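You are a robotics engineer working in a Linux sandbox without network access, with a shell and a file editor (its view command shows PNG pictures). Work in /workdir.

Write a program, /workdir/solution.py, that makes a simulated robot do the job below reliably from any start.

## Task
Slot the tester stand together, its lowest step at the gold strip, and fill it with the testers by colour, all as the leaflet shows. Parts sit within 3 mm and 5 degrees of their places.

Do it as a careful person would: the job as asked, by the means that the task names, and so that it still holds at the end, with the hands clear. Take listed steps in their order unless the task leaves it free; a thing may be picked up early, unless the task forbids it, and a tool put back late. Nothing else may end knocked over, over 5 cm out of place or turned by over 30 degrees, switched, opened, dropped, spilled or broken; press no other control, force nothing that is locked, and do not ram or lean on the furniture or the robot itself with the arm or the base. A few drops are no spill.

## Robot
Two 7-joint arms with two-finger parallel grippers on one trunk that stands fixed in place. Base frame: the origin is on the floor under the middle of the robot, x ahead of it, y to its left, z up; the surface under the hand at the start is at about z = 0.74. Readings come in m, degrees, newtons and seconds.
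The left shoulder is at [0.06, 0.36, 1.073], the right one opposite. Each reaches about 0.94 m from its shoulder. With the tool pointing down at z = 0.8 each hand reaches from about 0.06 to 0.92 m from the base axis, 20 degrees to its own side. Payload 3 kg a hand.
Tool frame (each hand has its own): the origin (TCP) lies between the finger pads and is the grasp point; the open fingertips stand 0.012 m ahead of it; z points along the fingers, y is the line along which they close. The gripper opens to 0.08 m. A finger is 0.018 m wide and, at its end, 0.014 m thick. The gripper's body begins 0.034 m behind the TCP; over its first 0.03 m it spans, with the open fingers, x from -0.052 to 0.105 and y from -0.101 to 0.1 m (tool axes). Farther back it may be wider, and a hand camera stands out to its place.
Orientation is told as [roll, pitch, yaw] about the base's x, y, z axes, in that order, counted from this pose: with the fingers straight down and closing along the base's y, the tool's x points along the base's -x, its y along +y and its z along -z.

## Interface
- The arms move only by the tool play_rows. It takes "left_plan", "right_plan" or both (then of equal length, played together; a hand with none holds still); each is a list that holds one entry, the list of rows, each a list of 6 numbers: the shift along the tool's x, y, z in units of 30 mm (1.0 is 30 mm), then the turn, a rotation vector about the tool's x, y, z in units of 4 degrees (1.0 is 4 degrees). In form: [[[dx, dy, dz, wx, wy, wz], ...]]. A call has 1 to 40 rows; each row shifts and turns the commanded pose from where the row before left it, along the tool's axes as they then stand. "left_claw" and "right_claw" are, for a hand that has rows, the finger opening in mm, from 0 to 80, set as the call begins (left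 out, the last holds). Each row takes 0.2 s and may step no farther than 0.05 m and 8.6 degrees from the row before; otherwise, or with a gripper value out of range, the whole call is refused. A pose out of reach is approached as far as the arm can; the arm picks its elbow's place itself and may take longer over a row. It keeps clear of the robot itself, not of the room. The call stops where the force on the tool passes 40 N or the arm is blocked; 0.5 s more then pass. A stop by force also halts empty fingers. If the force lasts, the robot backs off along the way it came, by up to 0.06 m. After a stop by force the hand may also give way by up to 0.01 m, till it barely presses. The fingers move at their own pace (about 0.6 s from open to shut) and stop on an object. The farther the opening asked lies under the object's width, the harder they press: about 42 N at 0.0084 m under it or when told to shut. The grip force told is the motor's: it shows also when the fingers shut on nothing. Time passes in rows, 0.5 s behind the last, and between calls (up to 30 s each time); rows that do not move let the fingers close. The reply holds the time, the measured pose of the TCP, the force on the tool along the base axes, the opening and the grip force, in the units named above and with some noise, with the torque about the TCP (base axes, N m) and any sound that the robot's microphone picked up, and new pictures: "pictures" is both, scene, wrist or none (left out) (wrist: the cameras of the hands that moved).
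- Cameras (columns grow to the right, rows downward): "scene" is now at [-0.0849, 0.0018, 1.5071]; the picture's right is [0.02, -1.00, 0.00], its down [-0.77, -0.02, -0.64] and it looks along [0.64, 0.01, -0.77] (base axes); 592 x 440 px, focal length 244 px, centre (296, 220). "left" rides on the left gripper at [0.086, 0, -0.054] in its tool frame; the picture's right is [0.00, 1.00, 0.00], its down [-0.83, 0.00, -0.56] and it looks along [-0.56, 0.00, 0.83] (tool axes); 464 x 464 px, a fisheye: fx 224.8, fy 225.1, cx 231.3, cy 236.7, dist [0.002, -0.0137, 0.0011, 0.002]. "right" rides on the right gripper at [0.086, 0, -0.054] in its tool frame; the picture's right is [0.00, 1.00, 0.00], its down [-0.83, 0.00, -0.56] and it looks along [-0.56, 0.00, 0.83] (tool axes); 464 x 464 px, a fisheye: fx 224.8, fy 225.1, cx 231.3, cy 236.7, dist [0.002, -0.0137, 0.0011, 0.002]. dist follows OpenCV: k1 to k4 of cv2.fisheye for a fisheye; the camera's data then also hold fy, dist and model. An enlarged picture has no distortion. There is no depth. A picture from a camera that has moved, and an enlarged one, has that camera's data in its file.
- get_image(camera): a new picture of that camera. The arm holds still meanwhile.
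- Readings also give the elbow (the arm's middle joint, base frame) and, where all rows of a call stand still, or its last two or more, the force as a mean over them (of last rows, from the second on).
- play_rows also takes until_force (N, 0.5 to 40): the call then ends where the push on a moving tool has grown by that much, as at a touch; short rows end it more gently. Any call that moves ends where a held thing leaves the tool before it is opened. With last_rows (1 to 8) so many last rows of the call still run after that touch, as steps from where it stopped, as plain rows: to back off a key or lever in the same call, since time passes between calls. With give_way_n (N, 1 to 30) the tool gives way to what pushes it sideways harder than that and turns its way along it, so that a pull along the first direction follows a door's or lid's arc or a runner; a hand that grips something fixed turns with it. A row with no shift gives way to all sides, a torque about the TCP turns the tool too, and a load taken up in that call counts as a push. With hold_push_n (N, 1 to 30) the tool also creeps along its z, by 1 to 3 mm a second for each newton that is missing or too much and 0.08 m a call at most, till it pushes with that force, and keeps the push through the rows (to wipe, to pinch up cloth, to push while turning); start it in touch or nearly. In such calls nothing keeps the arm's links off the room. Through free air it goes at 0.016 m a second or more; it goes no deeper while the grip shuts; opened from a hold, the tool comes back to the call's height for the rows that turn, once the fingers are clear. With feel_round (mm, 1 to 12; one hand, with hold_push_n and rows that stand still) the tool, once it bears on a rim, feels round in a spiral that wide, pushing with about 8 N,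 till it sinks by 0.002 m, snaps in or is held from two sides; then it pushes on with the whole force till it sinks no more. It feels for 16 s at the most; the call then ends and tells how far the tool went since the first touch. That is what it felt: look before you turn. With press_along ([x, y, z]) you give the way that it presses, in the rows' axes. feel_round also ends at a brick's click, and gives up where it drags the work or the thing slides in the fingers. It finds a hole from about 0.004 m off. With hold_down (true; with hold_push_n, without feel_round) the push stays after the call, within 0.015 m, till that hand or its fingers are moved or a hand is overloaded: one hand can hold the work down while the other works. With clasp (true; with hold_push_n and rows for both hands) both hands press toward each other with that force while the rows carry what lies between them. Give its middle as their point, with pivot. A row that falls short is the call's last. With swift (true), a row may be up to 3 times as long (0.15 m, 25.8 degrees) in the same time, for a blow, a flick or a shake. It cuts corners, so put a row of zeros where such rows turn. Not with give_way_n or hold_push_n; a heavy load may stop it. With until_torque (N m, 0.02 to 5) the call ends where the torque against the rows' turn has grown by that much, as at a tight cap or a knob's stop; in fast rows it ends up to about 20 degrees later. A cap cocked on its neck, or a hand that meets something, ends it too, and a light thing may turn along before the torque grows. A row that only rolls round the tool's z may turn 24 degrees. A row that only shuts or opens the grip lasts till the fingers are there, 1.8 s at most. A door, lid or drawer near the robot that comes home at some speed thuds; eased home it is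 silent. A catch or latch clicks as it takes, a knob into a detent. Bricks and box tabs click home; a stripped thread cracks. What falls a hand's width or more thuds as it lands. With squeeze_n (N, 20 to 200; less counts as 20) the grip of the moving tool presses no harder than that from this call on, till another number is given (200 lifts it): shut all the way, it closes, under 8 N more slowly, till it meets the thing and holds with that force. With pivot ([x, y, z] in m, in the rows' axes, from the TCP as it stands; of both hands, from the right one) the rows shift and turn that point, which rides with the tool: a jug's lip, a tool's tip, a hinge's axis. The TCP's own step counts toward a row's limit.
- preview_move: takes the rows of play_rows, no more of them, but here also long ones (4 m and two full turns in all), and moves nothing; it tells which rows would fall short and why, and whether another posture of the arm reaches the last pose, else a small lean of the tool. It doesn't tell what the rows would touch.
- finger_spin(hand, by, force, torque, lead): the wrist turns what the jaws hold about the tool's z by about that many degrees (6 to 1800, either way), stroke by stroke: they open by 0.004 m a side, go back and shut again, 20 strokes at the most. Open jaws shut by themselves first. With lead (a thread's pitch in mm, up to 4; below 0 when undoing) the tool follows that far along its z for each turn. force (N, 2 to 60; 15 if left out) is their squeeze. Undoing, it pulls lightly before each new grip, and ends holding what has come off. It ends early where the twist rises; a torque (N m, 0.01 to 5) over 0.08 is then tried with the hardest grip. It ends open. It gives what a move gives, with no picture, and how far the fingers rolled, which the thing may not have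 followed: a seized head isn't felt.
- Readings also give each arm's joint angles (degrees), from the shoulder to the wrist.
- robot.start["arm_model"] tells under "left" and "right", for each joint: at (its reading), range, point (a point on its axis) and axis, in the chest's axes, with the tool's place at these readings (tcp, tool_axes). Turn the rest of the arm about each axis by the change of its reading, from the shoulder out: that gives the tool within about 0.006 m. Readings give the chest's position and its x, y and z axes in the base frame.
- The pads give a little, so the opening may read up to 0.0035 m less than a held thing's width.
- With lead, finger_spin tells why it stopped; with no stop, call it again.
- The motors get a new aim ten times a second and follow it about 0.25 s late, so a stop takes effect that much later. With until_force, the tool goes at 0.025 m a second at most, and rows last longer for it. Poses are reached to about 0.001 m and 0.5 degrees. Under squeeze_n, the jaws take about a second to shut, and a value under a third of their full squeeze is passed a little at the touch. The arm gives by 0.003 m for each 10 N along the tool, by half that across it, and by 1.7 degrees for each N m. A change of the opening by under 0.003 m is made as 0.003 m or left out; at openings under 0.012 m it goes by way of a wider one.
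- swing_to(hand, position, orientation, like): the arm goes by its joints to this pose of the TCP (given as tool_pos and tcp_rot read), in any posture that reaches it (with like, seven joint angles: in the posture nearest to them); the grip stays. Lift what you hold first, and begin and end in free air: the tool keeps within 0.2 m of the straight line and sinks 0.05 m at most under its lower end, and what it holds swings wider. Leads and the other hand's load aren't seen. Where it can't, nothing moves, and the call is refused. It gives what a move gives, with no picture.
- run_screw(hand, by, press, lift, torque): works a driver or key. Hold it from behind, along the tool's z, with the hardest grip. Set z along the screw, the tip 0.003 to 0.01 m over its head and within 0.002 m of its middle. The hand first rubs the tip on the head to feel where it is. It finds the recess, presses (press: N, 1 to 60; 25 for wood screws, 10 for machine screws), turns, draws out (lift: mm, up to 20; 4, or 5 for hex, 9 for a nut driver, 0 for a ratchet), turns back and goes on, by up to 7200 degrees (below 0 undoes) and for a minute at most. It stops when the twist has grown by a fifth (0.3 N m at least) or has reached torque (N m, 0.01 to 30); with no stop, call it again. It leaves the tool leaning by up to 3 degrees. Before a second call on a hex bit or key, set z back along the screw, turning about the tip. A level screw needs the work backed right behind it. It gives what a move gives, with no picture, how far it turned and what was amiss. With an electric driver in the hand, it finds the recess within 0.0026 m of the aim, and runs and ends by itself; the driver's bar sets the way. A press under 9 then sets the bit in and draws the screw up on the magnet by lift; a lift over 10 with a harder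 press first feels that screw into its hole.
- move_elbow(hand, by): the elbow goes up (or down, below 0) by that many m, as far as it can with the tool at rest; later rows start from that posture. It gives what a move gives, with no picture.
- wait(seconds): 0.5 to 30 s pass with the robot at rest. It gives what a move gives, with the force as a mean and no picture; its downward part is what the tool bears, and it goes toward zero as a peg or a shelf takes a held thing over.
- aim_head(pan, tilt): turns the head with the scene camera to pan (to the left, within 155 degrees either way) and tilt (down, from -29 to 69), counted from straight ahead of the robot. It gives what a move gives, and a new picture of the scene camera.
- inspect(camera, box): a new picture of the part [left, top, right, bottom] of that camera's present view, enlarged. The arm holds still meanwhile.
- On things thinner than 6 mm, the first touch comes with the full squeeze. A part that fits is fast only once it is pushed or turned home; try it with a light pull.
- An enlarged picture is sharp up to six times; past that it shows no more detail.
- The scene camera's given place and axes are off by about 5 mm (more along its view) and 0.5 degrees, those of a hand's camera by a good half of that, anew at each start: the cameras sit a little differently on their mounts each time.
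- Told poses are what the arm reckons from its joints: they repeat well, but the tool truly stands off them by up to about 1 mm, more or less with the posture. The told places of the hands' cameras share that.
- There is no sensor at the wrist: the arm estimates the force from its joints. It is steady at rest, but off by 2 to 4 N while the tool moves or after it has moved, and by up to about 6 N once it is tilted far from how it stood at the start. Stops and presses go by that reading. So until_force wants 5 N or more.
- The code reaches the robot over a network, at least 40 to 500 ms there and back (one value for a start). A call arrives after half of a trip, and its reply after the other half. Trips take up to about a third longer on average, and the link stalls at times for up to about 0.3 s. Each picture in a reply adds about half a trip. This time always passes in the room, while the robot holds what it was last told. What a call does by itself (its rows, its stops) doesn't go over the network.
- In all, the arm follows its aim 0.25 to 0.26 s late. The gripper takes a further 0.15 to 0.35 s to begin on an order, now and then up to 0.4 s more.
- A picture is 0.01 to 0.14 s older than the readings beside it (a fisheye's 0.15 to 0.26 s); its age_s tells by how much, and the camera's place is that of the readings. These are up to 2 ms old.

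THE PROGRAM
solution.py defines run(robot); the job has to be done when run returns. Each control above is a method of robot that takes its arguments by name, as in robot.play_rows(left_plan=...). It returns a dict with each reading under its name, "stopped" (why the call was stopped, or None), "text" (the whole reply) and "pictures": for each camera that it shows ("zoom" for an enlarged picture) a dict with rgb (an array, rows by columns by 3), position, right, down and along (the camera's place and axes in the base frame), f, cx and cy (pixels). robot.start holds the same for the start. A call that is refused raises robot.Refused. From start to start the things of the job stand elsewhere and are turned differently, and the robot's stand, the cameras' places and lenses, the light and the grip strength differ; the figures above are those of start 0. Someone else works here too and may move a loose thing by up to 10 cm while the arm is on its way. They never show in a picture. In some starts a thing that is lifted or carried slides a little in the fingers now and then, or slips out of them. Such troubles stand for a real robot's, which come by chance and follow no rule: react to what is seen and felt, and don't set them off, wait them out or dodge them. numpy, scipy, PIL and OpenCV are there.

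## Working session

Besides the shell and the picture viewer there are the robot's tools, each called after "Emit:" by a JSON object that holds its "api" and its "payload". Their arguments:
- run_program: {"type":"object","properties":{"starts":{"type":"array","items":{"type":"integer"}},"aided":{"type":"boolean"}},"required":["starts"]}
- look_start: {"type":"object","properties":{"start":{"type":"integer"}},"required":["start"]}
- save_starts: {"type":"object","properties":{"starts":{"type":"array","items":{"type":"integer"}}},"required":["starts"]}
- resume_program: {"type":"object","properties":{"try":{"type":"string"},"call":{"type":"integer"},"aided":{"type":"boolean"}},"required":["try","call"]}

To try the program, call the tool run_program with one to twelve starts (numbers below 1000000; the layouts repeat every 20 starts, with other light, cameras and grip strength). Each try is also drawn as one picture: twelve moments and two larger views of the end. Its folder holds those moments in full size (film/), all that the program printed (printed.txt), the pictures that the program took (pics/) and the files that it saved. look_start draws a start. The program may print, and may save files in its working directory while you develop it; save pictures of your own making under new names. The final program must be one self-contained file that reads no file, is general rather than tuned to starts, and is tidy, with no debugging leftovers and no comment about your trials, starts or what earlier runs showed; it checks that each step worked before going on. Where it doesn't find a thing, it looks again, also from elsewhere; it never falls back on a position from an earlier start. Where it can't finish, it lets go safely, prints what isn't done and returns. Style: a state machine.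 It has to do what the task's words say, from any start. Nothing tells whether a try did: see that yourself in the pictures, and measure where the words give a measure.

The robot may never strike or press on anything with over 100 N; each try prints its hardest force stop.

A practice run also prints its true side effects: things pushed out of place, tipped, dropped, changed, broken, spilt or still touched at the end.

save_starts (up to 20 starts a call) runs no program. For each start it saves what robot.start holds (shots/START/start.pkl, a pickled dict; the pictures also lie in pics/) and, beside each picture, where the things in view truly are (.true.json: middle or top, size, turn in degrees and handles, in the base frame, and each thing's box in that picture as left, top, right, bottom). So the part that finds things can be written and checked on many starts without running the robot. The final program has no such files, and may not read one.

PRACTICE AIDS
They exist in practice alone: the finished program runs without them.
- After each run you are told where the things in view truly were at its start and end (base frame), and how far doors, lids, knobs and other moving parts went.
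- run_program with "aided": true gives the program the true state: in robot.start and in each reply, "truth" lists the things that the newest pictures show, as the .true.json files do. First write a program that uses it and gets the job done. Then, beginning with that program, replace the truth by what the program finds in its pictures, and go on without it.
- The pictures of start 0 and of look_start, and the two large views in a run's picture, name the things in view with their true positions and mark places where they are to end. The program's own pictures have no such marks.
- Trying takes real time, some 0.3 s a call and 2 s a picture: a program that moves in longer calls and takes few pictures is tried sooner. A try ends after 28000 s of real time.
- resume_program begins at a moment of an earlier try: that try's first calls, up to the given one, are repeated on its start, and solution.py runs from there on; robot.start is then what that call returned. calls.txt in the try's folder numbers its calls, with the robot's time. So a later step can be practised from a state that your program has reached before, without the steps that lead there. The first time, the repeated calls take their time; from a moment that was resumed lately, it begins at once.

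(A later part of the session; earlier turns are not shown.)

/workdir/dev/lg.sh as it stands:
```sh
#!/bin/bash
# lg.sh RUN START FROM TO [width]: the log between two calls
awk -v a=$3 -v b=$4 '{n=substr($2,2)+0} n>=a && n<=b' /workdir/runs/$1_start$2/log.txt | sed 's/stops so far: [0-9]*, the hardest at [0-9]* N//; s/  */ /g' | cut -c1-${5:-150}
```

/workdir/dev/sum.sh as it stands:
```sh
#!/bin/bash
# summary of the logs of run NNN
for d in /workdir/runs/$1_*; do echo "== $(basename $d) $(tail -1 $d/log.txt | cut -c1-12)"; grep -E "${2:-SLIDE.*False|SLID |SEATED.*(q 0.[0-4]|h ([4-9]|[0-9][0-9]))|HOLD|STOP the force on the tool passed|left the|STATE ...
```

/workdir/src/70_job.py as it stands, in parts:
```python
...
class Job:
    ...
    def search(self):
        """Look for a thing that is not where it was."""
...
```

Emit:
{"api": "run_program", "payload": {"starts": [145,155,158,300,301,302,303,304,305,306,307,308]}}

```text
start 145: the program ran to its end; ended at 865 s after 435 calls; force stops 0; side effects: none; picture: runs/033_start145/film.png
truly, at the start (base frame, m): stand plinth middle [0.597, 0.009, 0.753], turned -97.0 degrees; stepped cheek middle [0.617, -0.207, 0.82], turned 3.0 degrees; stepped cheek middle [0.619, -0.257, 0.82], turned 3.0 degrees; cross brace middle [0.621, -0.307, 0.766], turned 3.0 degrees; header sign middle [0.624, -0.357, 0.801], turned 3.0 degrees; tester pot middle [0.418, -0.169, 0.76], turned 30.0 degrees; tester pot middle [0.471, 0.387, 0.76], turned -69.0 degrees; tester pot middle [0.43, -0.333, 0.76], turned 40.0 degrees; pot shelf middle [0.58, 0.306, 0.746], turned -1.0 degrees; tester dropper middle [0.375, 0.309, 0.784], turned 77.0 degrees; tester dropper middle [0.374, -0.233, 0.784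], turned 12.0 degrees; tester dropper middle [0.379, 0.141, 0.784], turned 161.0 degrees; tester dropper middle [0.405, -0.053, 0.784], turned -148.0 degrees; bottle shelf middle [0.586, 0.216, 0.746], turned -6.0 degrees; tester spray middle [0.329, 0.001, 0.784], turned -26.0 degrees; tester spray middle [0.328, -0.108, 0.784], turned 114.0 degrees
truly, at the end (base frame, m): stand plinth middle [0.597, 0.009, 0.753], turned -97.0 degrees; stepped cheek middle [0.615, 0.116, 0.826], turned -6.0 degrees; stepped cheek middle [0.59, -0.099, 0.826], turned -6.0 degrees; cross brace middle [0.607, 0.008, 0.797], turned 84.0 degrees; header sign middle [0.689, -0.001, 0.92], turned 83.0 degrees; tester pot middle [0.537, 0.079, 0.81], turned -141.0 degrees; tester pot middle [0.53, 0.016, 0.81], turned 56.0 degrees; tester pot middle [0.522, -0.048, 0.81], turned -119.0 degrees; pot shelf middle [0.53, 0.016, 0.792], turned 83.0 degrees; tester dropper middle [0.595, 0.085, 0.866], turned -80.0 degrees; tester dropper middle [0.589, 0.035, 0.866], turned -163.0 degrees; tester dropper middle [0.584, -0.015, 0.866], turned 151.0 degrees; tester dropper middle [0.578, -0.064, 0.866], turned 22.0 degrees; bottle shelf middle [0.645, 0.004, 0.856], turned 83.0 degrees; tester spray middle [0.654, 0.079, 0.898], turned 147.0 degrees; tester spray middle [0.648, 0.028, 0.898], turned -150.0 degrees
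The stand is built and filled.

start 155: the program ran to its end; ended at 841 s after 420 calls; force stops 0; side effects: none; picture: runs/033_start155/film.png
truly, at the start (base frame, m): stand plinth middle [0.504, -0.08, 0.753], turned 2.0 degrees; stepped cheek middle [0.505, -0.282, 0.82], turned -17.0 degrees; stepped cheek middle [0.49, -0.329, 0.82], turned -17.0 degrees; cross brace middle [0.476, -0.377, 0.766], turned -17.0 degrees; header sign middle [0.461, -0.425, 0.801], turned -17.0 degrees; tester pot middle [0.253, -0.436, 0.76], turned -91.0 degrees; tester pot middle [0.346, 0.42, 0.76], turned -59.0 degrees; tester pot middle [0.309, -0.031, 0.76], turned -87.0 degrees; pot shelf middle [0.468, 0.262, 0.746], turned 0.0 degrees; tester dropper middle [0.242, 0.158, 0.784], turned -177.0 degrees; tester dropper middle [0.234, -0.135, 0.784], turned 7.0 degrees; tester dropper middle [0.315, 0.054, 0.784], turned 140.0 degrees; tester dropper middle [0.481, 0.084, 0.784], turned -7.0 degrees; bottle shelf middle [0.485, 0.17, 0.746], turned 0.0 degrees; tester spray middle [0.311, -0.147, 0.784], turned 138.0 degrees; tester spray middle [0.242, -0.274, 0.784], turned -106.0 degrees
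truly, at the end (base frame, m): stand plinth middle [0.504, -0.08, 0.753], turned 2.0 degrees; stepped cheek middle [0.397, -0.079, 0.826], turned 92.0 degrees; stepped cheek middle [0.612, -0.072, 0.826], turned 92.0 degrees; cross brace middle [0.504, -0.07, 0.797], turned -178.0 degrees; header sign middle [0.501, 0.012, 0.92], turned -178.0 degrees; tester pot middle [0.443, -0.15, 0.81], turned 75.0 degrees; tester pot middle [0.507, -0.147, 0.81], turned -30.0 degrees; tester pot middle [0.571, -0.146, 0.81], turned -14.0 degrees; pot shelf middle [0.507, -0.148, 0.792], turned 2.0 degrees; tester dropper middle [0.43, -0.094, 0.866], turned 170.0 degrees; tester dropper middle [0.48, -0.092, 0.866], turned -99.0 degrees; tester dropper middle [0.53, -0.09, 0.866], turned -131.0 degrees; tester dropper middle [0.581, -0.089, 0.866], turned -144.0 degrees; bottle shelf middle [0.503, -0.032, 0.856], turned 2.0 degrees; tester spray middle [0.427, -0.034, 0.898], turned 51.0 degrees; tester spray middle [0.478, -0.033, 0.898], turned 133.0 degrees
The stand is built and filled.

start 158: the program ran to its end; ended at 398 s after 235 calls; force stops 0; side effects: none; picture: runs/033_start158/film.png
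truly, at the start (base frame, m): stand plinth middle [0.611, 0.053, 0.753], turned -91.0 degrees; stepped cheek middle [0.599, -0.161, 0.82], turned 5.0 degrees; stepped cheek middle [0.603, -0.211, 0.82], turned 5.0 degrees; cross brace middle [0.607, -0.261, 0.766], turned 5.0 degrees; header sign middle [0.611, -0.31, 0.801], turned 5.0 degrees; tester pot middle [0.379, -0.019, 0.76], turned -38.0 degrees; tester pot middle [0.425, 0.202, 0.76], turned -33.0 degrees; tester pot middle [0.393, -0.205, 0.76], turned -125.0 degrees; pot shelf middle [0.603, 0.349, 0.746], turned 2.0 degrees; tester dropper middle [0.359, 0.268, 0.784], turned 36.0 degrees; tester dropper middle [0.458, -0.38, 0.784], turned 132.0 degrees; tester dropper middle [0.425, 0.341, 0.784], turned 88.0 degrees; tester dropper middle [0.374, -0.113, 0.784], turned 41.0 degrees; bottle shelf middle [0.613, 0.259, 0.746], turned 0.0 degrees; tester spray middle [0.441, 0.28, 0.784], turned 103.0 degrees; tester spray middle [0.37, 0.127, 0.784], turned 140.0 degrees
truly, at the end (base frame, m): stand plinth middle [0.611, 0.053, 0.753], turned -91.0 degrees; stepped cheek middle [0.617, 0.161, 0.826], turned -1.0 degrees; stepped cheek middle [0.615, -0.055, 0.827], turned -1.0 degrees; header sign middle [0.609, -0.31, 0.801], turned -175.0 degrees; tester pot middle [0.379, -0.019, 0.76], turned -38.0 degrees; tester pot middle [0.425, 0.202, 0.76], turned -33.0 degrees; tester pot middle [0.393, -0.205, 0.76], turned -125.0 degrees; pot shelf middle [0.544, 0.054, 0.792], turned 89.0 degrees; tester dropper middle [0.359, 0.268, 0.784], turned 36.0 degrees; tester dropper middle [0.458, -0.38, 0.784], turned 132.0 degrees; tester dropper middle [0.425, 0.341, 0.784], turned 88.0 degrees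; tester dropper middle [0.374, -0.113, 0.784], turned 41.0 degrees; bottle shelf middle [0.659, 0.052, 0.856], turned 89.0 degrees; tester spray middle [0.441, 0.28, 0.784], turned 103.0 degrees; tester spray middle [0.37, 0.127, 0.784], turned 140.0 degrees; tester spray middle [0.343, 0.447, 0.784], turned 52.0 degrees
Not done: top shelf, header sign, pink spray, purple spray, teal spray, black spray, brown dropper, red dropper, orange dropper, blue dropper, white pot, yellow pot, green pot

start 300: the program ran to its end; ended at 659 s after 401 calls; force stops 0; side effects: none; picture: runs/033_start300/film.png
truly, at the start (base frame, m): stand plinth middle [0.588, -0.025, 0.753], turned -7.0 degrees; stepped cheek middle [0.635, -0.192, 0.82], turned 0.0 degrees; stepped cheek middle [0.634, -0.242, 0.82], turned 0.0 degrees; cross brace middle [0.634, -0.292, 0.766], turned 0.0 degrees; header sign middle [0.634, -0.342, 0.801], turned 0.0 degrees; tester pot middle [0.379, -0.223, 0.76], turned 20.0 degrees; tester pot middle [0.343, 0.102, 0.76], turned 78.0 degrees; tester pot middle [0.343, -0.374, 0.76], turned -153.0 degrees; pot shelf middle [0.561, 0.3, 0.746], turned 3.0 degrees; tester dropper middle [0.482, 0.5, 0.784], turned 134.0 degrees; tester dropper middle [0.405, -0.32, 0.784], turned -160.0 degrees; tester dropper middle [0.408, 0.093, 0.784], turned 99.0 degrees; tester dropper middle [0.409, -0.04, 0.784], turned -175.0 degrees; bottle shelf middle [0.566, 0.216, 0.746], turned 0.0 degrees; tester spray middle [0.394, 0.018, 0.784], turned -60.0 degrees; tester spray middle [0.588, -0.447, 0.784], turned 37.0 degrees
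truly, at the end (base frame, m): stand plinth middle [0.588, -0.025, 0.753], turned -7.0 degrees; stepped cheek middle [0.482, -0.007, 0.826], turned 83.0 degrees; stepped cheek middle [0.696, -0.034, 0.826], turned 83.0 degrees; cross brace middle [0.59, -0.015, 0.797], turned -7.0 degrees; header sign middle [0.6, 0.066, 0.92], turned 173.0 degrees; tester pot middle [0.516, -0.085, 0.81], turned -77.0 degrees; tester pot middle [0.579, -0.092, 0.81], turned 83.0 degrees; tester pot middle [0.643, -0.101, 0.81], turned 136.0 degrees; pot shelf middle [0.58, -0.093, 0.792], turned -7.0 degrees; tester dropper middle [0.512, -0.027, 0.866], turned -92.0 degrees; tester dropper middle [0.563, -0.033, 0.866], turned 129.0 degrees; tester dropper middle [0.612, -0.038, 0.866], turned 179.0 degrees; tester dropper middle [0.661, -0.045, 0.866], turned -141.0 degrees; bottle shelf middle [0.594, 0.022, 0.856], turned -7.0 degrees; tester spray middle [0.521, 0.031, 0.898], turned 7.0 degrees; tester spray middle [0.57, 0.025, 0.898], turned 41.0 degrees
The stand is built and filled.

start 301: the program ran to its end; ended at 858 s after 453 calls; force stops 0; side effects: none; picture: runs/033_start301/film.png
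truly, at the start (base frame, m): stand plinth middle [0.722, 0.112, 0.753], turned -92.0 degrees; stepped cheek middle [0.706, -0.13, 0.82], turned 16.0 degrees; stepped cheek middle [0.719, -0.178, 0.82], turned 16.0 degrees; cross brace middle [0.733, -0.226, 0.766], turned 16.0 degrees; header sign middle [0.747, -0.274, 0.801], turned 16.0 degrees; tester pot middle [0.528, 0.037, 0.76], turned -57.0 degrees; tester pot middle [0.433, 0.261, 0.76], turned 125.0 degrees; tester pot middle [0.461, -0.334, 0.76], turned -69.0 degrees; pot shelf middle [0.695, 0.416, 0.746], turned 1.0 degrees; tester dropper middle [0.779, 0.581, 0.784], turned -26.0 degrees; tester dropper middle [0.5, -0.138, 0.784], turned -74.0 degrees; tester dropper middle [0.473, -0.027, 0.784], turned -34.0 degrees; tester dropper middle [0.423, 0.359, 0.784], turned 79.0 degrees; bottle shelf middle [0.691, 0.312, 0.746], turned 2.0 degrees; tester spray middle [0.614, 0.581, 0.784], turned 174.0 degrees; tester spray middle [0.441, -0.208, 0.784], turned -9.0 degrees
truly, at the end (base frame, m): stand plinth middle [0.663, 0.093, 0.753], turned -91.0 degrees; stepped cheek middle [0.67, 0.201, 0.826], turned -1.0 degrees; stepped cheek middle [0.666, -0.015, 0.826], turned -1.0 degrees; cross brace middle [0.673, 0.093, 0.797], turned 89.0 degrees; header sign middle [0.755, 0.091, 0.92], turned 89.0 degrees; tester pot middle [0.598, 0.159, 0.81], turned 1.0 degrees; tester pot middle [0.596, 0.095, 0.81], turned -44.0 degrees; tester pot middle [0.595, 0.031, 0.81], turned 152.0 degrees; pot shelf middle [0.596, 0.095, 0.792], turned 89.0 degrees; tester dropper middle [0.654, 0.169, 0.866], turned -42.0 degrees; tester dropper middle [0.653, 0.119, 0.866], turned -48.0 degrees; tester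 dropper middle [0.652, 0.069, 0.866], turned -22.0 degrees; tester dropper middle [0.651, 0.019, 0.866], turned -90.0 degrees; bottle shelf middle [0.711, 0.092, 0.856], turned 89.0 degrees; tester spray middle [0.713, 0.167, 0.898], turned -112.0 degrees; tester spray middle [0.711, 0.117, 0.898], turned -133.0 degrees
The stand is built and filled.

start 302: the program ran to its end; ended at 708 s after 418 calls; force stops 0; side effects: none; picture: runs/033_start302/film.png
truly, at the start (base frame, m): stand plinth middle [0.591, 0.016, 0.753], turned -101.0 degrees; stepped cheek middle [0.59, -0.181, 0.82], turned 2.0 degrees; stepped cheek middle [0.592, -0.231, 0.82], turned 2.0 degrees; cross brace middle [0.594, -0.281, 0.766], turned 2.0 degrees; header sign middle [0.596, -0.331, 0.801], turned 2.0 degrees; tester pot middle [0.433, -0.407, 0.76], turned -12.0 degrees; tester pot middle [0.34, 0.242, 0.76], turned -74.0 degrees; tester pot middle [0.373, -0.21, 0.76], turned 105.0 degrees; pot shelf middle [0.589, 0.322, 0.746], turned -1.0 degrees; tester dropper middle [0.413, 0.209, 0.784], turned -92.0 degrees; tester dropper middle [0.642, -0.395, 0.784], turned -61.0 degrees; tester dropper middle [0.346, -0.117, 0.784], turned 28.0 degrees; tester dropper middle [0.413, -0.121, 0.784], turned 5.0 degrees; bottle shelf middle [0.589, 0.222, 0.746], turned 2.0 degrees; tester spray middle [0.41, -0.046, 0.784], turned -177.0 degrees; tester spray middle [0.513, -0.436, 0.784], turned -116.0 degrees
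truly, at the end (base frame, m): stand plinth middle [0.591, 0.016, 0.753], turned -101.0 degrees; stepped cheek middle [0.618, 0.121, 0.826], turned -11.0 degrees; stepped cheek middle [0.575, -0.091, 0.826], turned -11.0 degrees; cross brace middle [0.601, 0.014, 0.797], turned 79.0 degrees; header sign middle [0.682, -0.002, 0.92], turned 79.0 degrees; tester pot middle [0.537, 0.091, 0.81], turned -173.0 degrees; tester pot middle [0.525, 0.029, 0.81], turned -88.0 degrees; tester pot middle [0.513, -0.034, 0.81], turned -104.0 degrees; pot shelf middle [0.525, 0.029, 0.792], turned 79.0 degrees; tester dropper middle [0.596, 0.09, 0.866], turned 91.0 degrees; tester dropper middle [0.585, 0.042, 0.866], turned -135.0 degrees; tester dropper middle [0.576, -0.008, 0.866], turned 105.0 degrees; tester dropper middle [0.566, -0.056, 0.866], turned 6.0 degrees; bottle shelf middle [0.639, 0.006, 0.856], turned 79.0 degrees; tester spray middle [0.653, 0.079, 0.898], turned -98.0 degrees; tester spray middle [0.643, 0.031, 0.898], turned 170.0 degrees
The stand is built and filled.

start 303: the program ran to its end; ended at 684 s after 388 calls; force stops 0; side effects: none; picture: runs/033_start303/film.png
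truly, at the start (base frame, m): stand plinth middle [0.606, 0.054, 0.753], turned 82.0 degrees; stepped cheek middle [0.585, -0.135, 0.82], turned 0.0 degrees; stepped cheek middle [0.585, -0.185, 0.82], turned 0.0 degrees; cross brace middle [0.585, -0.235, 0.766], turned 0.0 degrees; header sign middle [0.585, -0.285, 0.801], turned 0.0 degrees; tester pot middle [0.366, -0.243, 0.76], turned 164.0 degrees; tester pot middle [0.414, 0.079, 0.76], turned 178.0 degrees; tester pot middle [0.397, -0.157, 0.76], turned -120.0 degrees; pot shelf middle [0.578, 0.356, 0.746], turned -2.0 degrees; tester dropper middle [0.402, 0.309, 0.784], turned -134.0 degrees; tester dropper middle [0.412, -0.337, 0.784], turned -33.0 degrees; tester dropper middle [0.361, -0.091, 0.784], turned -93.0 degrees; tester dropper middle [0.431, -0.042, 0.784], turned 69.0 degrees; bottle shelf middle [0.566, 0.257, 0.746], turned -4.0 degrees; tester spray middle [0.409, 0.016, 0.784], turned 133.0 degrees; tester spray middle [0.624, -0.36, 0.784], turned -44.0 degrees
truly, at the end (base frame, m): stand plinth middle [0.607, 0.054, 0.753], turned 83.0 degrees; stepped cheek middle [0.589, -0.053, 0.826], turned 173.0 degrees; stepped cheek middle [0.616, 0.161, 0.826], turned 173.0 degrees; cross brace middle [0.597, 0.055, 0.797], turned -97.0 degrees; header sign middle [0.516, 0.065, 0.92], turned -97.0 degrees; tester pot middle [0.667, -0.019, 0.81], turned 157.0 degrees; tester pot middle [0.675, 0.045, 0.81], turned -12.0 degrees; tester pot middle [0.683, 0.108, 0.81], turned -113.0 degrees; pot shelf middle [0.675, 0.045, 0.792], turned -97.0 degrees; tester dropper middle [0.609, -0.022, 0.866], turned -141.0 degrees; tester dropper middle [0.615, 0.028, 0.866], turned -25.0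 degrees; tester dropper middle [0.62, 0.077, 0.866], turned -179.0 degrees; tester dropper middle [0.627, 0.127, 0.866], turned -77.0 degrees; bottle shelf middle [0.618, 0.053, 0.824], turned -97.0 degrees; tester spray middle [0.55, -0.014, 0.898], turned -69.0 degrees; tester spray middle [0.557, 0.035, 0.898], turned -23.0 degrees
The stand is built and filled.

start 304: the program ran to its end; ended at 704 s after 417 calls; force stops 0; side effects: none; picture: runs/033_start304/film.png
truly, at the start (base frame, m): stand plinth middle [0.592, -0.071, 0.753], turned -86.0 degrees; stepped cheek middle [0.632, -0.265, 0.82], turned -1.0 degrees; stepped cheek middle [0.631, -0.315, 0.82], turned -1.0 degrees; cross brace middle [0.629, -0.365, 0.766], turned -1.0 degrees; header sign middle [0.628, -0.415, 0.801], turned -1.0 degrees; tester pot middle [0.422, -0.031, 0.76], turned 132.0 degrees; tester pot middle [0.355, 0.161, 0.76], turned -76.0 degrees; tester pot middle [0.347, -0.376, 0.76], turned 179.0 degrees; pot shelf middle [0.604, 0.214, 0.746], turned 0.0 degrees; tester dropper middle [0.401, 0.284, 0.784], turned -179.0 degrees; tester dropper middle [0.407, -0.422, 0.784], turned -167.0 degrees; tester dropper middle [0.33, -0.268, 0.784], turned 80.0 degrees; tester dropper middle [0.373, 0.098, 0.784], turned -157.0 degrees; bottle shelf middle [0.567, 0.128, 0.746], turned -2.0 degrees; tester spray middle [0.424, -0.296, 0.784], turned 43.0 degrees; tester spray middle [0.353, -0.158, 0.784], turned 22.0 degrees
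truly, at the end (base frame, m): stand plinth middle [0.592, -0.071, 0.753], turned -86.0 degrees; stepped cheek middle [0.59, 0.037, 0.826], turned 4.0 degrees; stepped cheek middle [0.605, -0.179, 0.826], turned 4.0 degrees; cross brace middle [0.603, -0.071, 0.797], turned 94.0 degrees; header sign middle [0.684, -0.065, 0.92], turned 94.0 degrees; tester pot middle [0.521, -0.011, 0.81], turned 136.0 degrees; tester pot middle [0.525, -0.075, 0.81], turned -76.0 degrees; tester pot middle [0.529, -0.139, 0.81], turned 45.0 degrees; pot shelf middle [0.525, -0.075, 0.792], turned -86.0 degrees; tester dropper middle [0.577, 0.004, 0.866], turned -9.0 degrees; tester dropper middle [0.58, -0.047, 0.866], turned 59.0 degrees; tester dropper middle [0.583, -0.097, 0.866], turned 171.0 degrees; tester dropper middle [0.587, -0.147, 0.866], turned 143.0 degrees; bottle shelf middle [0.582, -0.072, 0.824], turned -86.0 degrees; tester spray middle [0.635, 0.007, 0.898], turned -103.0 degrees; tester spray middle [0.639, -0.044, 0.898], turned 113.0 degrees
The stand is built and filled.

start 305: the program ran to its end; ended at 735 s after 427 calls; force stops 0; side effects: none; picture: runs/033_start305/film.png
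truly, at the start (base frame, m): stand plinth middle [0.597, 0.009, 0.753], turned -97.0 degrees; stepped cheek middle [0.617, -0.207, 0.82], turned 3.0 degrees; stepped cheek middle [0.619, -0.257, 0.82], turned 3.0 degrees; cross brace middle [0.621, -0.307, 0.766], turned 3.0 degrees; header sign middle [0.624, -0.357, 0.801], turned 3.0 degrees; tester pot middle [0.418, -0.169, 0.76], turned 30.0 degrees; tester pot middle [0.471, 0.387, 0.76], turned -69.0 degrees; tester pot middle [0.43, -0.333, 0.76], turned 40.0 degrees; pot shelf middle [0.58, 0.306, 0.746], turned -1.0 degrees; tester dropper middle [0.375, 0.309, 0.784], turned 77.0 degrees; tester dropper middle [0.374, -0.233, 0.784], turned 12.0 degrees; tester dropper middle [0.379, 0.141, 0.784], turned 161.0 degrees; tester dropper middle [0.405, -0.053, 0.784], turned -148.0 degrees; bottle shelf middle [0.586, 0.216, 0.746], turned -6.0 degrees; tester spray middle [0.329, 0.001, 0.784], turned -26.0 degrees; tester spray middle [0.328, -0.108, 0.784], turned 114.0 degrees
truly, at the end (base frame, m): stand plinth middle [0.597, 0.009, 0.753], turned -97.0 degrees; stepped cheek middle [0.615, 0.116, 0.826], turned -7.0 degrees; stepped cheek middle [0.59, -0.099, 0.826], turned -6.0 degrees; cross brace middle [0.607, 0.008, 0.797], turned 84.0 degrees; header sign middle [0.689, -0.002, 0.92], turned 84.0 degrees; tester pot middle [0.538, 0.08, 0.81], turned -141.0 degrees; tester pot middle [0.53, 0.017, 0.81], turned 102.0 degrees; tester pot middle [0.523, -0.048, 0.81], turned -119.0 degrees; pot shelf middle [0.53, 0.017, 0.792], turned 84.0 degrees; tester dropper middle [0.595, 0.085, 0.866], turned -80.0 degrees; tester dropper middle [0.589, 0.035, 0.866], turned -162.0 degrees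; tester dropper middle [0.584, -0.015, 0.866], turned 151.0 degrees; tester dropper middle [0.578, -0.064, 0.866], turned -67.0 degrees; bottle shelf middle [0.645, 0.003, 0.856], turned 84.0 degrees; tester spray middle [0.654, 0.078, 0.898], turned 147.0 degrees; tester spray middle [0.648, 0.027, 0.898], turned -150.0 degrees
The stand is built and filled.

start 306: the program ran to its end; ended at 758 s after 419 calls; force stops 0; side effects: none; picture: runs/033_start306/film.png
truly, at the start (base frame, m): stand plinth middle [0.676, -0.07, 0.753], turned -176.0 degrees; stepped cheek middle [0.596, -0.249, 0.82], turned 5.0 degrees; stepped cheek middle [0.601, -0.299, 0.82], turned 5.0 degrees; cross brace middle [0.605, -0.349, 0.766], turned 5.0 degrees; header sign middle [0.609, -0.399, 0.801], turned 5.0 degrees; tester pot middle [0.314, -0.109, 0.76], turned -36.0 degrees; tester pot middle [0.423, 0.025, 0.76], turned -53.0 degrees; tester pot middle [0.343, -0.305, 0.76], turned 130.0 degrees; pot shelf middle [0.504, 0.468, 0.746], turned 178.0 degrees; tester dropper middle [0.353, 0.165, 0.784], turned 56.0 degrees; tester dropper middle [0.549, -0.478, 0.784], turned -56.0 degrees; tester dropper middle [0.367, 0.335, 0.784], turned 57.0 degrees; tester dropper middle [0.385, -0.162, 0.784], turned 161.0 degrees; bottle shelf middle [0.532, 0.187, 0.746], turned 13.0 degrees; tester spray middle [0.566, 0.097, 0.784], turned 72.0 degrees; tester spray middle [0.391, -0.048, 0.784], turned -102.0 degrees
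truly, at the end (base frame, m): stand plinth middle [0.657, -0.057, 0.753], turned -176.0 degrees; stepped cheek middle [0.766, -0.054, 0.826], turned -86.0 degrees; stepped cheek middle [0.55, -0.069, 0.826], turned -86.0 degrees; cross brace middle [0.659, -0.067, 0.797], turned -176.0 degrees; header sign middle [0.664, -0.149, 0.92], turned 4.0 degrees; tester pot middle [0.718, 0.014, 0.81], turned -18.0 degrees; tester pot middle [0.653, 0.01, 0.81], turned -52.0 degrees; tester pot middle [0.589, 0.005, 0.81], turned 131.0 degrees; pot shelf middle [0.653, 0.01, 0.792], turned -176.0 degrees; tester dropper middle [0.731, -0.042, 0.866], turned 165.0 degrees; tester dropper middle [0.681, -0.045, 0.866], turned 156.0 degrees; tester dropper middle [0.632, -0.049, 0.866], turned 148.0 degrees; tester dropper middle [0.583, -0.052, 0.866], turned 162.0 degrees; bottle shelf middle [0.657, -0.047, 0.824], turned 4.0 degrees; tester spray middle [0.735, -0.1, 0.898], turned 61.0 degrees; tester spray middle [0.686, -0.104, 0.898], turned -86.0 degrees
The stand is built and filled.

start 307: the program ran to its end; ended at 864 s after 456 calls; force stops 0; side effects: none; picture: runs/033_start307/film.png
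truly, at the start (base frame, m): stand plinth middle [0.738, 0.064, 0.753], turned -105.0 degrees; stepped cheek middle [0.807, -0.163, 0.82], turned -4.0 degrees; stepped cheek middle [0.803, -0.213, 0.82], turned -4.0 degrees; cross brace middle [0.8, -0.262, 0.766], turned -4.0 degrees; header sign middle [0.796, -0.312, 0.801], turned -4.0 degrees; tester pot middle [0.512, -0.166, 0.76], turned -174.0 degrees; tester pot middle [0.62, 0.466, 0.76], turned 97.0 degrees; tester pot middle [0.597, -0.199, 0.76], turned 18.0 degrees; pot shelf middle [0.695, 0.359, 0.746], turned 3.0 degrees; tester dropper middle [0.515, 0.023, 0.784], turned 33.0 degrees; tester dropper middle [0.479, -0.316, 0.784], turned -100.0 degrees; tester dropper middle [0.5, 0.399, 0.784], turned -58.0 degrees; tester dropper middle [0.499, -0.058, 0.784], turned 74.0 degrees; bottle shelf middle [0.719, 0.279, 0.746], turned -2.0 degrees; tester spray middle [0.481, 0.275, 0.784], turned 23.0 degrees; tester spray middle [0.496, 0.189, 0.784], turned 140.0 degrees
truly, at the end (base frame, m): stand plinth middle [0.685, 0.045, 0.753], turned -104.0 degrees; stepped cheek middle [0.717, 0.149, 0.826], turned -14.0 degrees; stepped cheek middle [0.664, -0.061, 0.826], turned -14.0 degrees; cross brace middle [0.695, 0.042, 0.797], turned 76.0 degrees; header sign middle [0.775, 0.023, 0.92], turned 76.0 degrees; tester pot middle [0.637, 0.124, 0.81], turned 96.0 degrees; tester pot middle [0.621, 0.063, 0.81], turned 170.0 degrees; tester pot middle [0.605, 0.0, 0.81], turned -63.0 degrees; pot shelf middle [0.62, 0.062, 0.792], turned 76.0 degrees; tester dropper middle [0.694, 0.119, 0.866], turned 93.0 degrees; tester dropper middle [0.682, 0.072, 0.866], turned 138.0 degrees; tester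 dropper middle [0.669, 0.023, 0.866], turned 30.0 degrees; tester dropper middle [0.657, -0.026, 0.866], turned 73.0 degrees; bottle shelf middle [0.732, 0.034, 0.856], turned 76.0 degrees; tester spray middle [0.752, 0.107, 0.898], turned 128.0 degrees; tester spray middle [0.739, 0.058, 0.898], turned -118.0 degrees
The stand is built and filled.

start 308: the program ran to its end; ended at 803 s after 411 calls; force stops 0; side effects: none; picture: runs/033_start308/film.png
truly, at the start (base frame, m): stand plinth middle [0.613, -0.032, 0.753], turned -84.0 degrees; stepped cheek middle [0.596, -0.229, 0.82], turned -1.0 degrees; stepped cheek middle [0.595, -0.279, 0.82], turned -1.0 degrees; cross brace middle [0.594, -0.329, 0.766], turned -1.0 degrees; header sign middle [0.593, -0.379, 0.801], turned -1.0 degrees; tester pot middle [0.419, -0.149, 0.76], turned 37.0 degrees; tester pot middle [0.405, 0.095, 0.76], turned -83.0 degrees; tester pot middle [0.348, -0.245, 0.76], turned 59.0 degrees; pot shelf middle [0.55, 0.276, 0.746], turned 0.0 degrees; tester dropper middle [0.401, 0.213, 0.784], turned 150.0 degrees; tester dropper middle [0.765, -0.443, 0.784], turned 167.0 degrees; tester dropper middle [0.367, 0.348, 0.784], turned 18.0 degrees; tester dropper middle [0.36, -0.019, 0.784], turned 141.0 degrees; bottle shelf middle [0.586, 0.175, 0.746], turned -3.0 degrees; tester spray middle [0.333, 0.112, 0.784], turned -16.0 degrees; tester spray middle [0.464, -0.501, 0.784], turned -48.0 degrees
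truly, at the end (base frame, m): stand plinth middle [0.613, -0.032, 0.753], turned -84.0 degrees; stepped cheek middle [0.608, 0.076, 0.826], turned 6.0 degrees; stepped cheek middle [0.629, -0.139, 0.826], turned 6.0 degrees; cross brace middle [0.624, -0.031, 0.797], turned 96.0 degrees; header sign middle [0.705, -0.023, 0.92], turned 96.0 degrees; tester pot middle [0.54, 0.025, 0.81], turned -107.0 degrees; tester pot middle [0.547, -0.038, 0.81], turned -81.0 degrees; tester pot middle [0.553, -0.102, 0.81], turned -148.0 degrees; pot shelf middle [0.546, -0.038, 0.792], turned -84.0 degrees; tester dropper middle [0.595, 0.042, 0.866], turned -24.0 degrees; tester dropper middle [0.6, -0.009, 0.866], turned 110.0 degrees; tester dropper middle [0.606, -0.058, 0.866], turned -174.0 degrees; tester dropper middle [0.61, -0.107, 0.866], turned 23.0 degrees; bottle shelf middle [0.661, -0.027, 0.856], turned 95.0 degrees; tester spray middle [0.654, 0.048, 0.898], turned -130.0 degrees; tester spray middle [0.659, -0.002, 0.898], turned -121.0 degrees
The stand is built and filled.
```

```bash
cd /workdir; dev/sum.sh 033 | cut -c1-190
```

```text
== 033_start145 864.8 #435 S
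134.1 #71 STATE take header sign right turn 0 grip [0] seating False
659.0 #342     play_ l 3  [404.8 -52.6 925.1] [  0.2 -19.9 -75. ] F [-1.4  0.3 -1.9] gap 0.0 STOP the held thing left the tool 
659.0 #342 STATE recover
660.8 #343 STATE failed blue dropper
660.8 #343 STATE search
689.7 #359    REFUSED swing_to it found no way there; nothing moved
739.2 #380    SLID white pot [ 2.3  0.   2.8  0.  -0.5  0. ]
== 033_start155 840.2 #420 S
 50.2 #20    find white pot False   
149.5 #73 STATE take header sign right turn 180 grip [0] seating False
281.3 #142    SLID header sign [ 0.3  0.  -4.   0.   0.4  0. ]
413.8 #209    find black spray False   near
691.0 #347 STATE set_aside white pot
691.0 #347 STATE take white pot right turn 345 grip [5] seating False
757.8 #379    REFUSED swing_to it found no way there; nothing moved
== 033_start158 397.9 #235 S
118.7 #71 STATE take header sign right turn 0 grip [0] seating False
249.1 #151     swing l 0  [659.2  51.9 950.3] [-0.1  0.1 -1.2] F [-0.7  2.5  1.1] gap 0.0 STOP the held thing left the tool stopped (left hand): the held thing left the t
249.1 #151 STATE recover
250.7 #152 STATE failed top shelf
250.7 #152 STATE search
257.9 #158    find top shelf False   
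264.4 #161    find top shelf False   
269.6 #164    find top shelf False   
274.7 #167    find top shelf False   
278.6 #169    find top shelf False   
282.7 #171    find top shelf False   
286.4 #173    find top shelf False   
290.2 #175    find top shelf False   
292.8 #177    find top shelf False   
292.8 #177 STATE search
299.4 #183    find top shelf False   
305.9 #186    find top shelf False   
311.4 #189    find top shelf False   
316.3 #192    find top shelf False   
321.7 #194    find top shelf False   
325.6 #196    find top shelf False   
329.2 #198    find top shelf False   
333.0 #200    find top shelf False   
335.6 #202    find top shelf False   
335.6 #202 STATE search
== 033_start300 658.9 #401 S
120.9 #71 STATE take header sign right turn 180 grip [0] seating False
== 033_start301 856.9 #453 S
 46.0 #19 STATE set_aside white pot
 46.0 #19 STATE take white pot left turn 285 grip [0] seating False
 77.7 #28 STATE failed white pot
 77.7 #28 STATE set_aside white pot
 77.7 #28 STATE take white pot right turn 90 grip [0] seating False
 91.9 #32 STATE failed white pot
 91.9 #32 STATE set_aside white pot
 91.9 #32 STATE take white pot left turn 240 grip [0] seating False
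122.6 #47 STATE draw_plinth
227.4 #113    SLID right cheek [ 1.1  0.  -2.7  0.   0.   0. ]
233.5 #117 STATE take header sign right turn 0 grip [0] seating False
297.5 #154    SLID cross brace [ 0.1  0.  -0.4  0.  -0.3  0. ]
450.4 #238    SLID header sign [ 0.6  0.  -2.8  0.   0.6  0. ]
== 033_start302 708.2 #418 S
119.1 #71 STATE take header sign right turn 0 grip [0] seating False
286.9 #175 STATE failed top shelf
288.1 #176 STATE failed top shelf
== 033_start303 683.5 #388 S
 42.2 #19    find top shelf False   
 55.4 #21    find top shelf False   
145.9 #76 STATE take header sign right turn 180 grip [0] seating False
== 033_start304 703.6 #417 S
121.1 #72 STATE take header sign right turn 0 grip [0] seating False
539.3 #315    find orange dropper False   near
539.3 #315 STATE failed orange dropper
539.3 #315 STATE search
== 033_start305 735.1 #427 S
121.0 #72 STATE take header sign right turn 0 grip [0] seating False
652.8 #377    find yellow pot False   near
652.8 #377 STATE failed yellow pot
652.8 #377 STATE search
== 033_start306 757.8 #419 S
 46.1 #20 STATE draw_plinth
176.4 #88 STATE take header sign right turn 0 grip [0] seating False
383.2 #207    SLID header sign [ 1.7  0.  -4.4  0.   0.2  0. ]
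== 033_start307 863.8 #456 S
 49.6 #21 STATE set_aside black spray
 49.6 #21 STATE take black spray right turn 150 grip [0] seating False
 87.4 #34 STATE draw_plinth
202.1 #105 STATE take header sign right turn 0 grip [0] seating False
343.3 #182    SLID pot shelf [-0.1  0.  -1.3  0.   1.8  0. ]
343.3 #182    SLIDE pot shelf l False end-home [-0.   0.2 10.5] miss 12.2 fails 0
345.1 #183 STATE failed pot shelf
== 033_start308 802.0 #411 S
 78.2 #32    SLID left cheek [ 6.8  0.  16.8  0.  -0.   0. ]
139.3 #72 STATE take header sign right turn 0 grip [0] seating False
```

```bash
cd /workdir; dev/lg.sh 033 158 144 160 200 | head -60
```

```text
236.4 #144 swing l 0 [612. 258.7 899.9] [ 0.2 -0.1 -90.4] F [0.2 0.3 2.9] gap 34.8 
237.6 #145 play_ l 3 {'left_claw': 35.0} [611.7 258.6 860.3] [ 0.2 0. -90.3] F [ 0.2 1.5 -0.6] gap 34.8 
237.6 #145 LOOK left 145
237.6 #145 fit group1 pr 5.0 d [ 0.3 0.5 0. -0. 0. -0. ] q 0.99 388 1.0
237.6 #145 fit SPRAY pr 5.0 d [-0.2 1.7 0. -0. -0. -0. ] q 0.89 158 1.0
237.6 #145 fit POT pr 5.0 d [-1.8 -3.2 -0. -0. 0. 0. ] q 0.92 116 1.0
239.3 #146 play_ l 4 [612.3 259. 793.3] [ 0.1 0. -90.3] F [-0.5 -0.9 0.3] gap 34.8 
241.3 #147 play_ l 1 {'until_force': 10} [612.1 258.7 756.9] [ 0.1 0. -90.3] F [0.5 1.2 2.4] gap 34.8 
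242.5 #148 play_ l 1 {'left_claw': 0.0} [612.2 258.7 757.1] [ 0.2 0. -90.3] F [0.3 1.2 2.6] gap 25.7 
243.7 #149 play_ l 3 [611.9 258.9 782.2] [ 0.1 0. -90.3] F [ 1. 1.5 -1.2] gap 25.7 
243.7 #149 STATE put top shelf left turn 180 grip [0] seating True
245.4 #150 play_ l 5 [612.5 258.8 975.3] [ 0.1 0. -90.3] F [-0.8 -0.1 -0.7] gap 25.7 
249.1 #151 swing l 0 [659.2 51.9 950.3] [-0.1 0.1 -1.2] F [-0.7 2.5 1.1] gap 0.0 STOP the held thing left the tool stopped (left hand): the held thing left the tool; the commanded pose is now the meas
249.1 #151 STATE recover
250.7 #152 STATE failed top shelf
250.7 #152 STATE choose
250.7 #152 STATE search
251.7 #153 play_ l 2 [ 658.8 52. 1009.4] [-0.1 0.2 -1.2] F [-0.6 0.9 -0.2] gap 0.0 
252.4 #154 play_ r 1 [ 359.7 -600.3 1129.9] [ 0. -28.1 41.9] F [-0.6 0.2 -0.3] gap 5.8 
252.4 #154 STATE look_for 
256.9 #155 swing l 0 [ 360. 600.5 1130. ] [ 0. -27.9 -72.1] F [1.1 0.6 1.5] gap 0.0 
257.9 #158 find top shelf False 
261.1 #159 swing l 0 [ 525.9 251.5 1078. ] [-16.6 -3.3 -68. ] F [-0.7 2.2 -0.2] gap 0.0 
263.5 #160 swing l 0 [ 274.1 -169.2 1005.2] [ 0.1 10.2 -68. ] F [ 0.4 -1.2 2.1] gap 0.0 
```

View /workdir/runs/033_start158/film.png

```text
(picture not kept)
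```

```bash
cd /workdir; cat > tmp/slips.py <<'EOF'
import glob,re,os
for d in sorted(glob.glob('/workdir/runs/0*')):
    if not os.path.exists(d+'/log.txt'): continue
    T=open(d+'/log.txt').read()
    if 'DROP ' in T.replace('DROPPER',''): continue
    Ls=T.split('\n'); last=None; name=''; tg=None; seq=[]
    for l in Ls:
        m=re.match(r' *([\d.]+) #(\d+) +(.*)',l)
        if not m: continue
        t=float(m[1]); s=m[3]
        if s.startswith('STATE take'): name=' '.join(s.split()[2:4])
        if s.startswith('STATE hand_over'): name='HO'
        if re.search(r"claw': 0.0",s): tg=t; seq=[]
        elif s.startswith(('play_','swing')): seq.append(s.split()[0][0])
        big=False
        if s.startswith('SLID '):
            v=[float(x) for x in re.findall(r'-?\d+\.\d*',s)]; big=max(map(abs,v[:3]))>9
        if ('left the tool' in s or big) and tg: print(os.path.basename(d),m[2],name,'%.1f s'%(t-tg),''.join(seq),s[:75] if big else re.sub(r' F.*gap',' gap',s)[:70])
EOF
python3 tmp/slips.py
```

```text
016_start84 31 left cheek 5.2 s ppsp SLID left cheek [-4.7  0.3  9.7  0.4 -9.4 -0.2]
016_start84 32 left cheek 7.4 s ppspp SLID left cheek [12.7 -0.   9.1  0.   8.5  0.5]
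016_start84 61 HO 3.1 s pp play_ r 4  [ 574.2 -414.3 1005.4] [  0.1 -20.1  -1.7] gap 0.0 STOP the
016_start85 265 orange dropper 2.9 s pp play_ r 4  [379.3 140.9 980.2] [  0.1 -19.9  14.9] gap 0.0 STOP the he
016_start85 369 white pot 2.8 s pp play_ l 4  [ 418.2 -168.   919.9] [  0.2 -20.1  -0.3] gap 0.0 STOP the
019_start100 120 pot shelf 3.1 s pp play_ l 4  [591.2 301.4 956.3] [  0.1  -0.1 -87.1] gap 0.0 STOP the he
019_start100 184 top shelf 32.2 s ppspppppppppssspppp SLID header sign [ 4.   0.2 12.7  0.   0.4 -0.2]
019_start109 227 top shelf 32.6 s ppspppppppppssspppp SLID header sign [ 3.9  0.6 11.8  0.3 -1.3 -0.3]
019_start109 243 pink spray 6.5 s ppsp SLID pink spray [15.2 -0.2 20.1  0.6 -0.6 -0.3]
021_start85 351 yellow pot 3.0 s pp play_ l 4  [471.9 386.6 953.1] [   0.1  -20.  -119.9] gap 0.0 STOP the
022_start112 142 pot shelf 1.9 s pp play_ l 3  [716.  254.7 783.8] [ -0.2   0.  -90. ] gap 0.0 STOP the he
022_start112 404 green pot 2.1 s pp play_ r 4  [ 683.8 -506.4  808.3] [ -0.1 -20.1  15.1] gap 0.0 STOP the
022_start113 282 teal spray 10.5 s ppsp SLID teal spray [ 7.5  1.7 19.6 -0.7  0.4  0.2]
022_start113 317 brown dropper 8.8 s ppsp SLID brown dropper [ 2.1  0.  23.4  1.2  2.3 -0.5]
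022_start114 364 white pot 2.0 s pp play_ r 3  [462.3 -41.8 805. ] [  0.1 -20.1  -0.1] gap 0.0 STOP the he
022_start114 376 white pot 1.4 s p play_ l 3  [456.8 -40.5 796.2] [  0.2 -20.1 -14.9] gap 0.0 STOP the he
022_start118 354 yellow pot 2.6 s pp play_ l 3  [424.5 200.5 904.1] [   0.   -20.1 -164.9] gap 12.7 STOP th
022_start129 365 red dropper 9.2 s ppssp SLID red dropper [ 8.  -1.  24.   1.2 -0.3 -0.4]
024_start132 34 left cheek 6.2 s ppspp SLID left cheek [ 6.5  0.  16.9  0.  -0.2  0. ]
024_start137 57 right cheek 6.4 s ppspp SLID right cheek [ 2.6  0.  18.9  0.   0.1  0. ]
024_start146 118 cross brace 4.3 s pps swing r 0  [ 577.3 -334.   980.2] [ 0.2  0.3 20.4] gap 0.0 STOP the he
030_start145 368 white pot 3.3 s pp play_ r 4  [ 418.  -170.3  967.8] [  0.  -20.  164.9] gap 0.0 STOP the
030_start145 416 green pot 3.2 s pp play_ r 3  [ 428.5 -333.6  924.9] [ -0.3 -19.9 164.9] gap 29.4 STOP th
030_start147 285 teal spray 6.1 s ppsp SLID teal spray [ 9.1  0.  25.9  0.  -0.   0. ]
030_start147 322 brown dropper 6.2 s ppsp SLID brown dropper [ 6.1  0.  18.3  0.   0.6  0. ]
030_start147 401 white pot 1.3 s p play_ l 3  [ 474.  -106.7  795.9] [  0.1 -20.1 -90.1] gap 29.1 STOP th
030_start157 338 blue dropper 4.8 s ppsp SLID blue dropper [10.2  0.  21.8  0.   0.3  0. ]
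030_start158 79 cross brace 2.3 s pp play_ r 2  [ 556.2 -314.6  924.9] [  0.  -20.1   4.3] gap 0.0 STOP the
030_start166 361 orange dropper 6.4 s psp SLID orange dropper [ 7.7  0.  21.3  0.  -0.2  0. ]
033_start145 342 blue dropper 2.9 s pp play_ l 3  [404.8 -52.6 925.1] [  0.2 -19.9 -75. ] gap 0.0 STOP the he
033_start158 151 top shelf 6.6 s pps swing l 0  [659.2  51.9 950.3] [-0.1  0.1 -1.2] gap 0.0 STOP the held 
033_start308 32 left cheek 7.3 s ppspp SLID left cheek [ 6.8  0.  16.8  0.  -0.   0. ]
```

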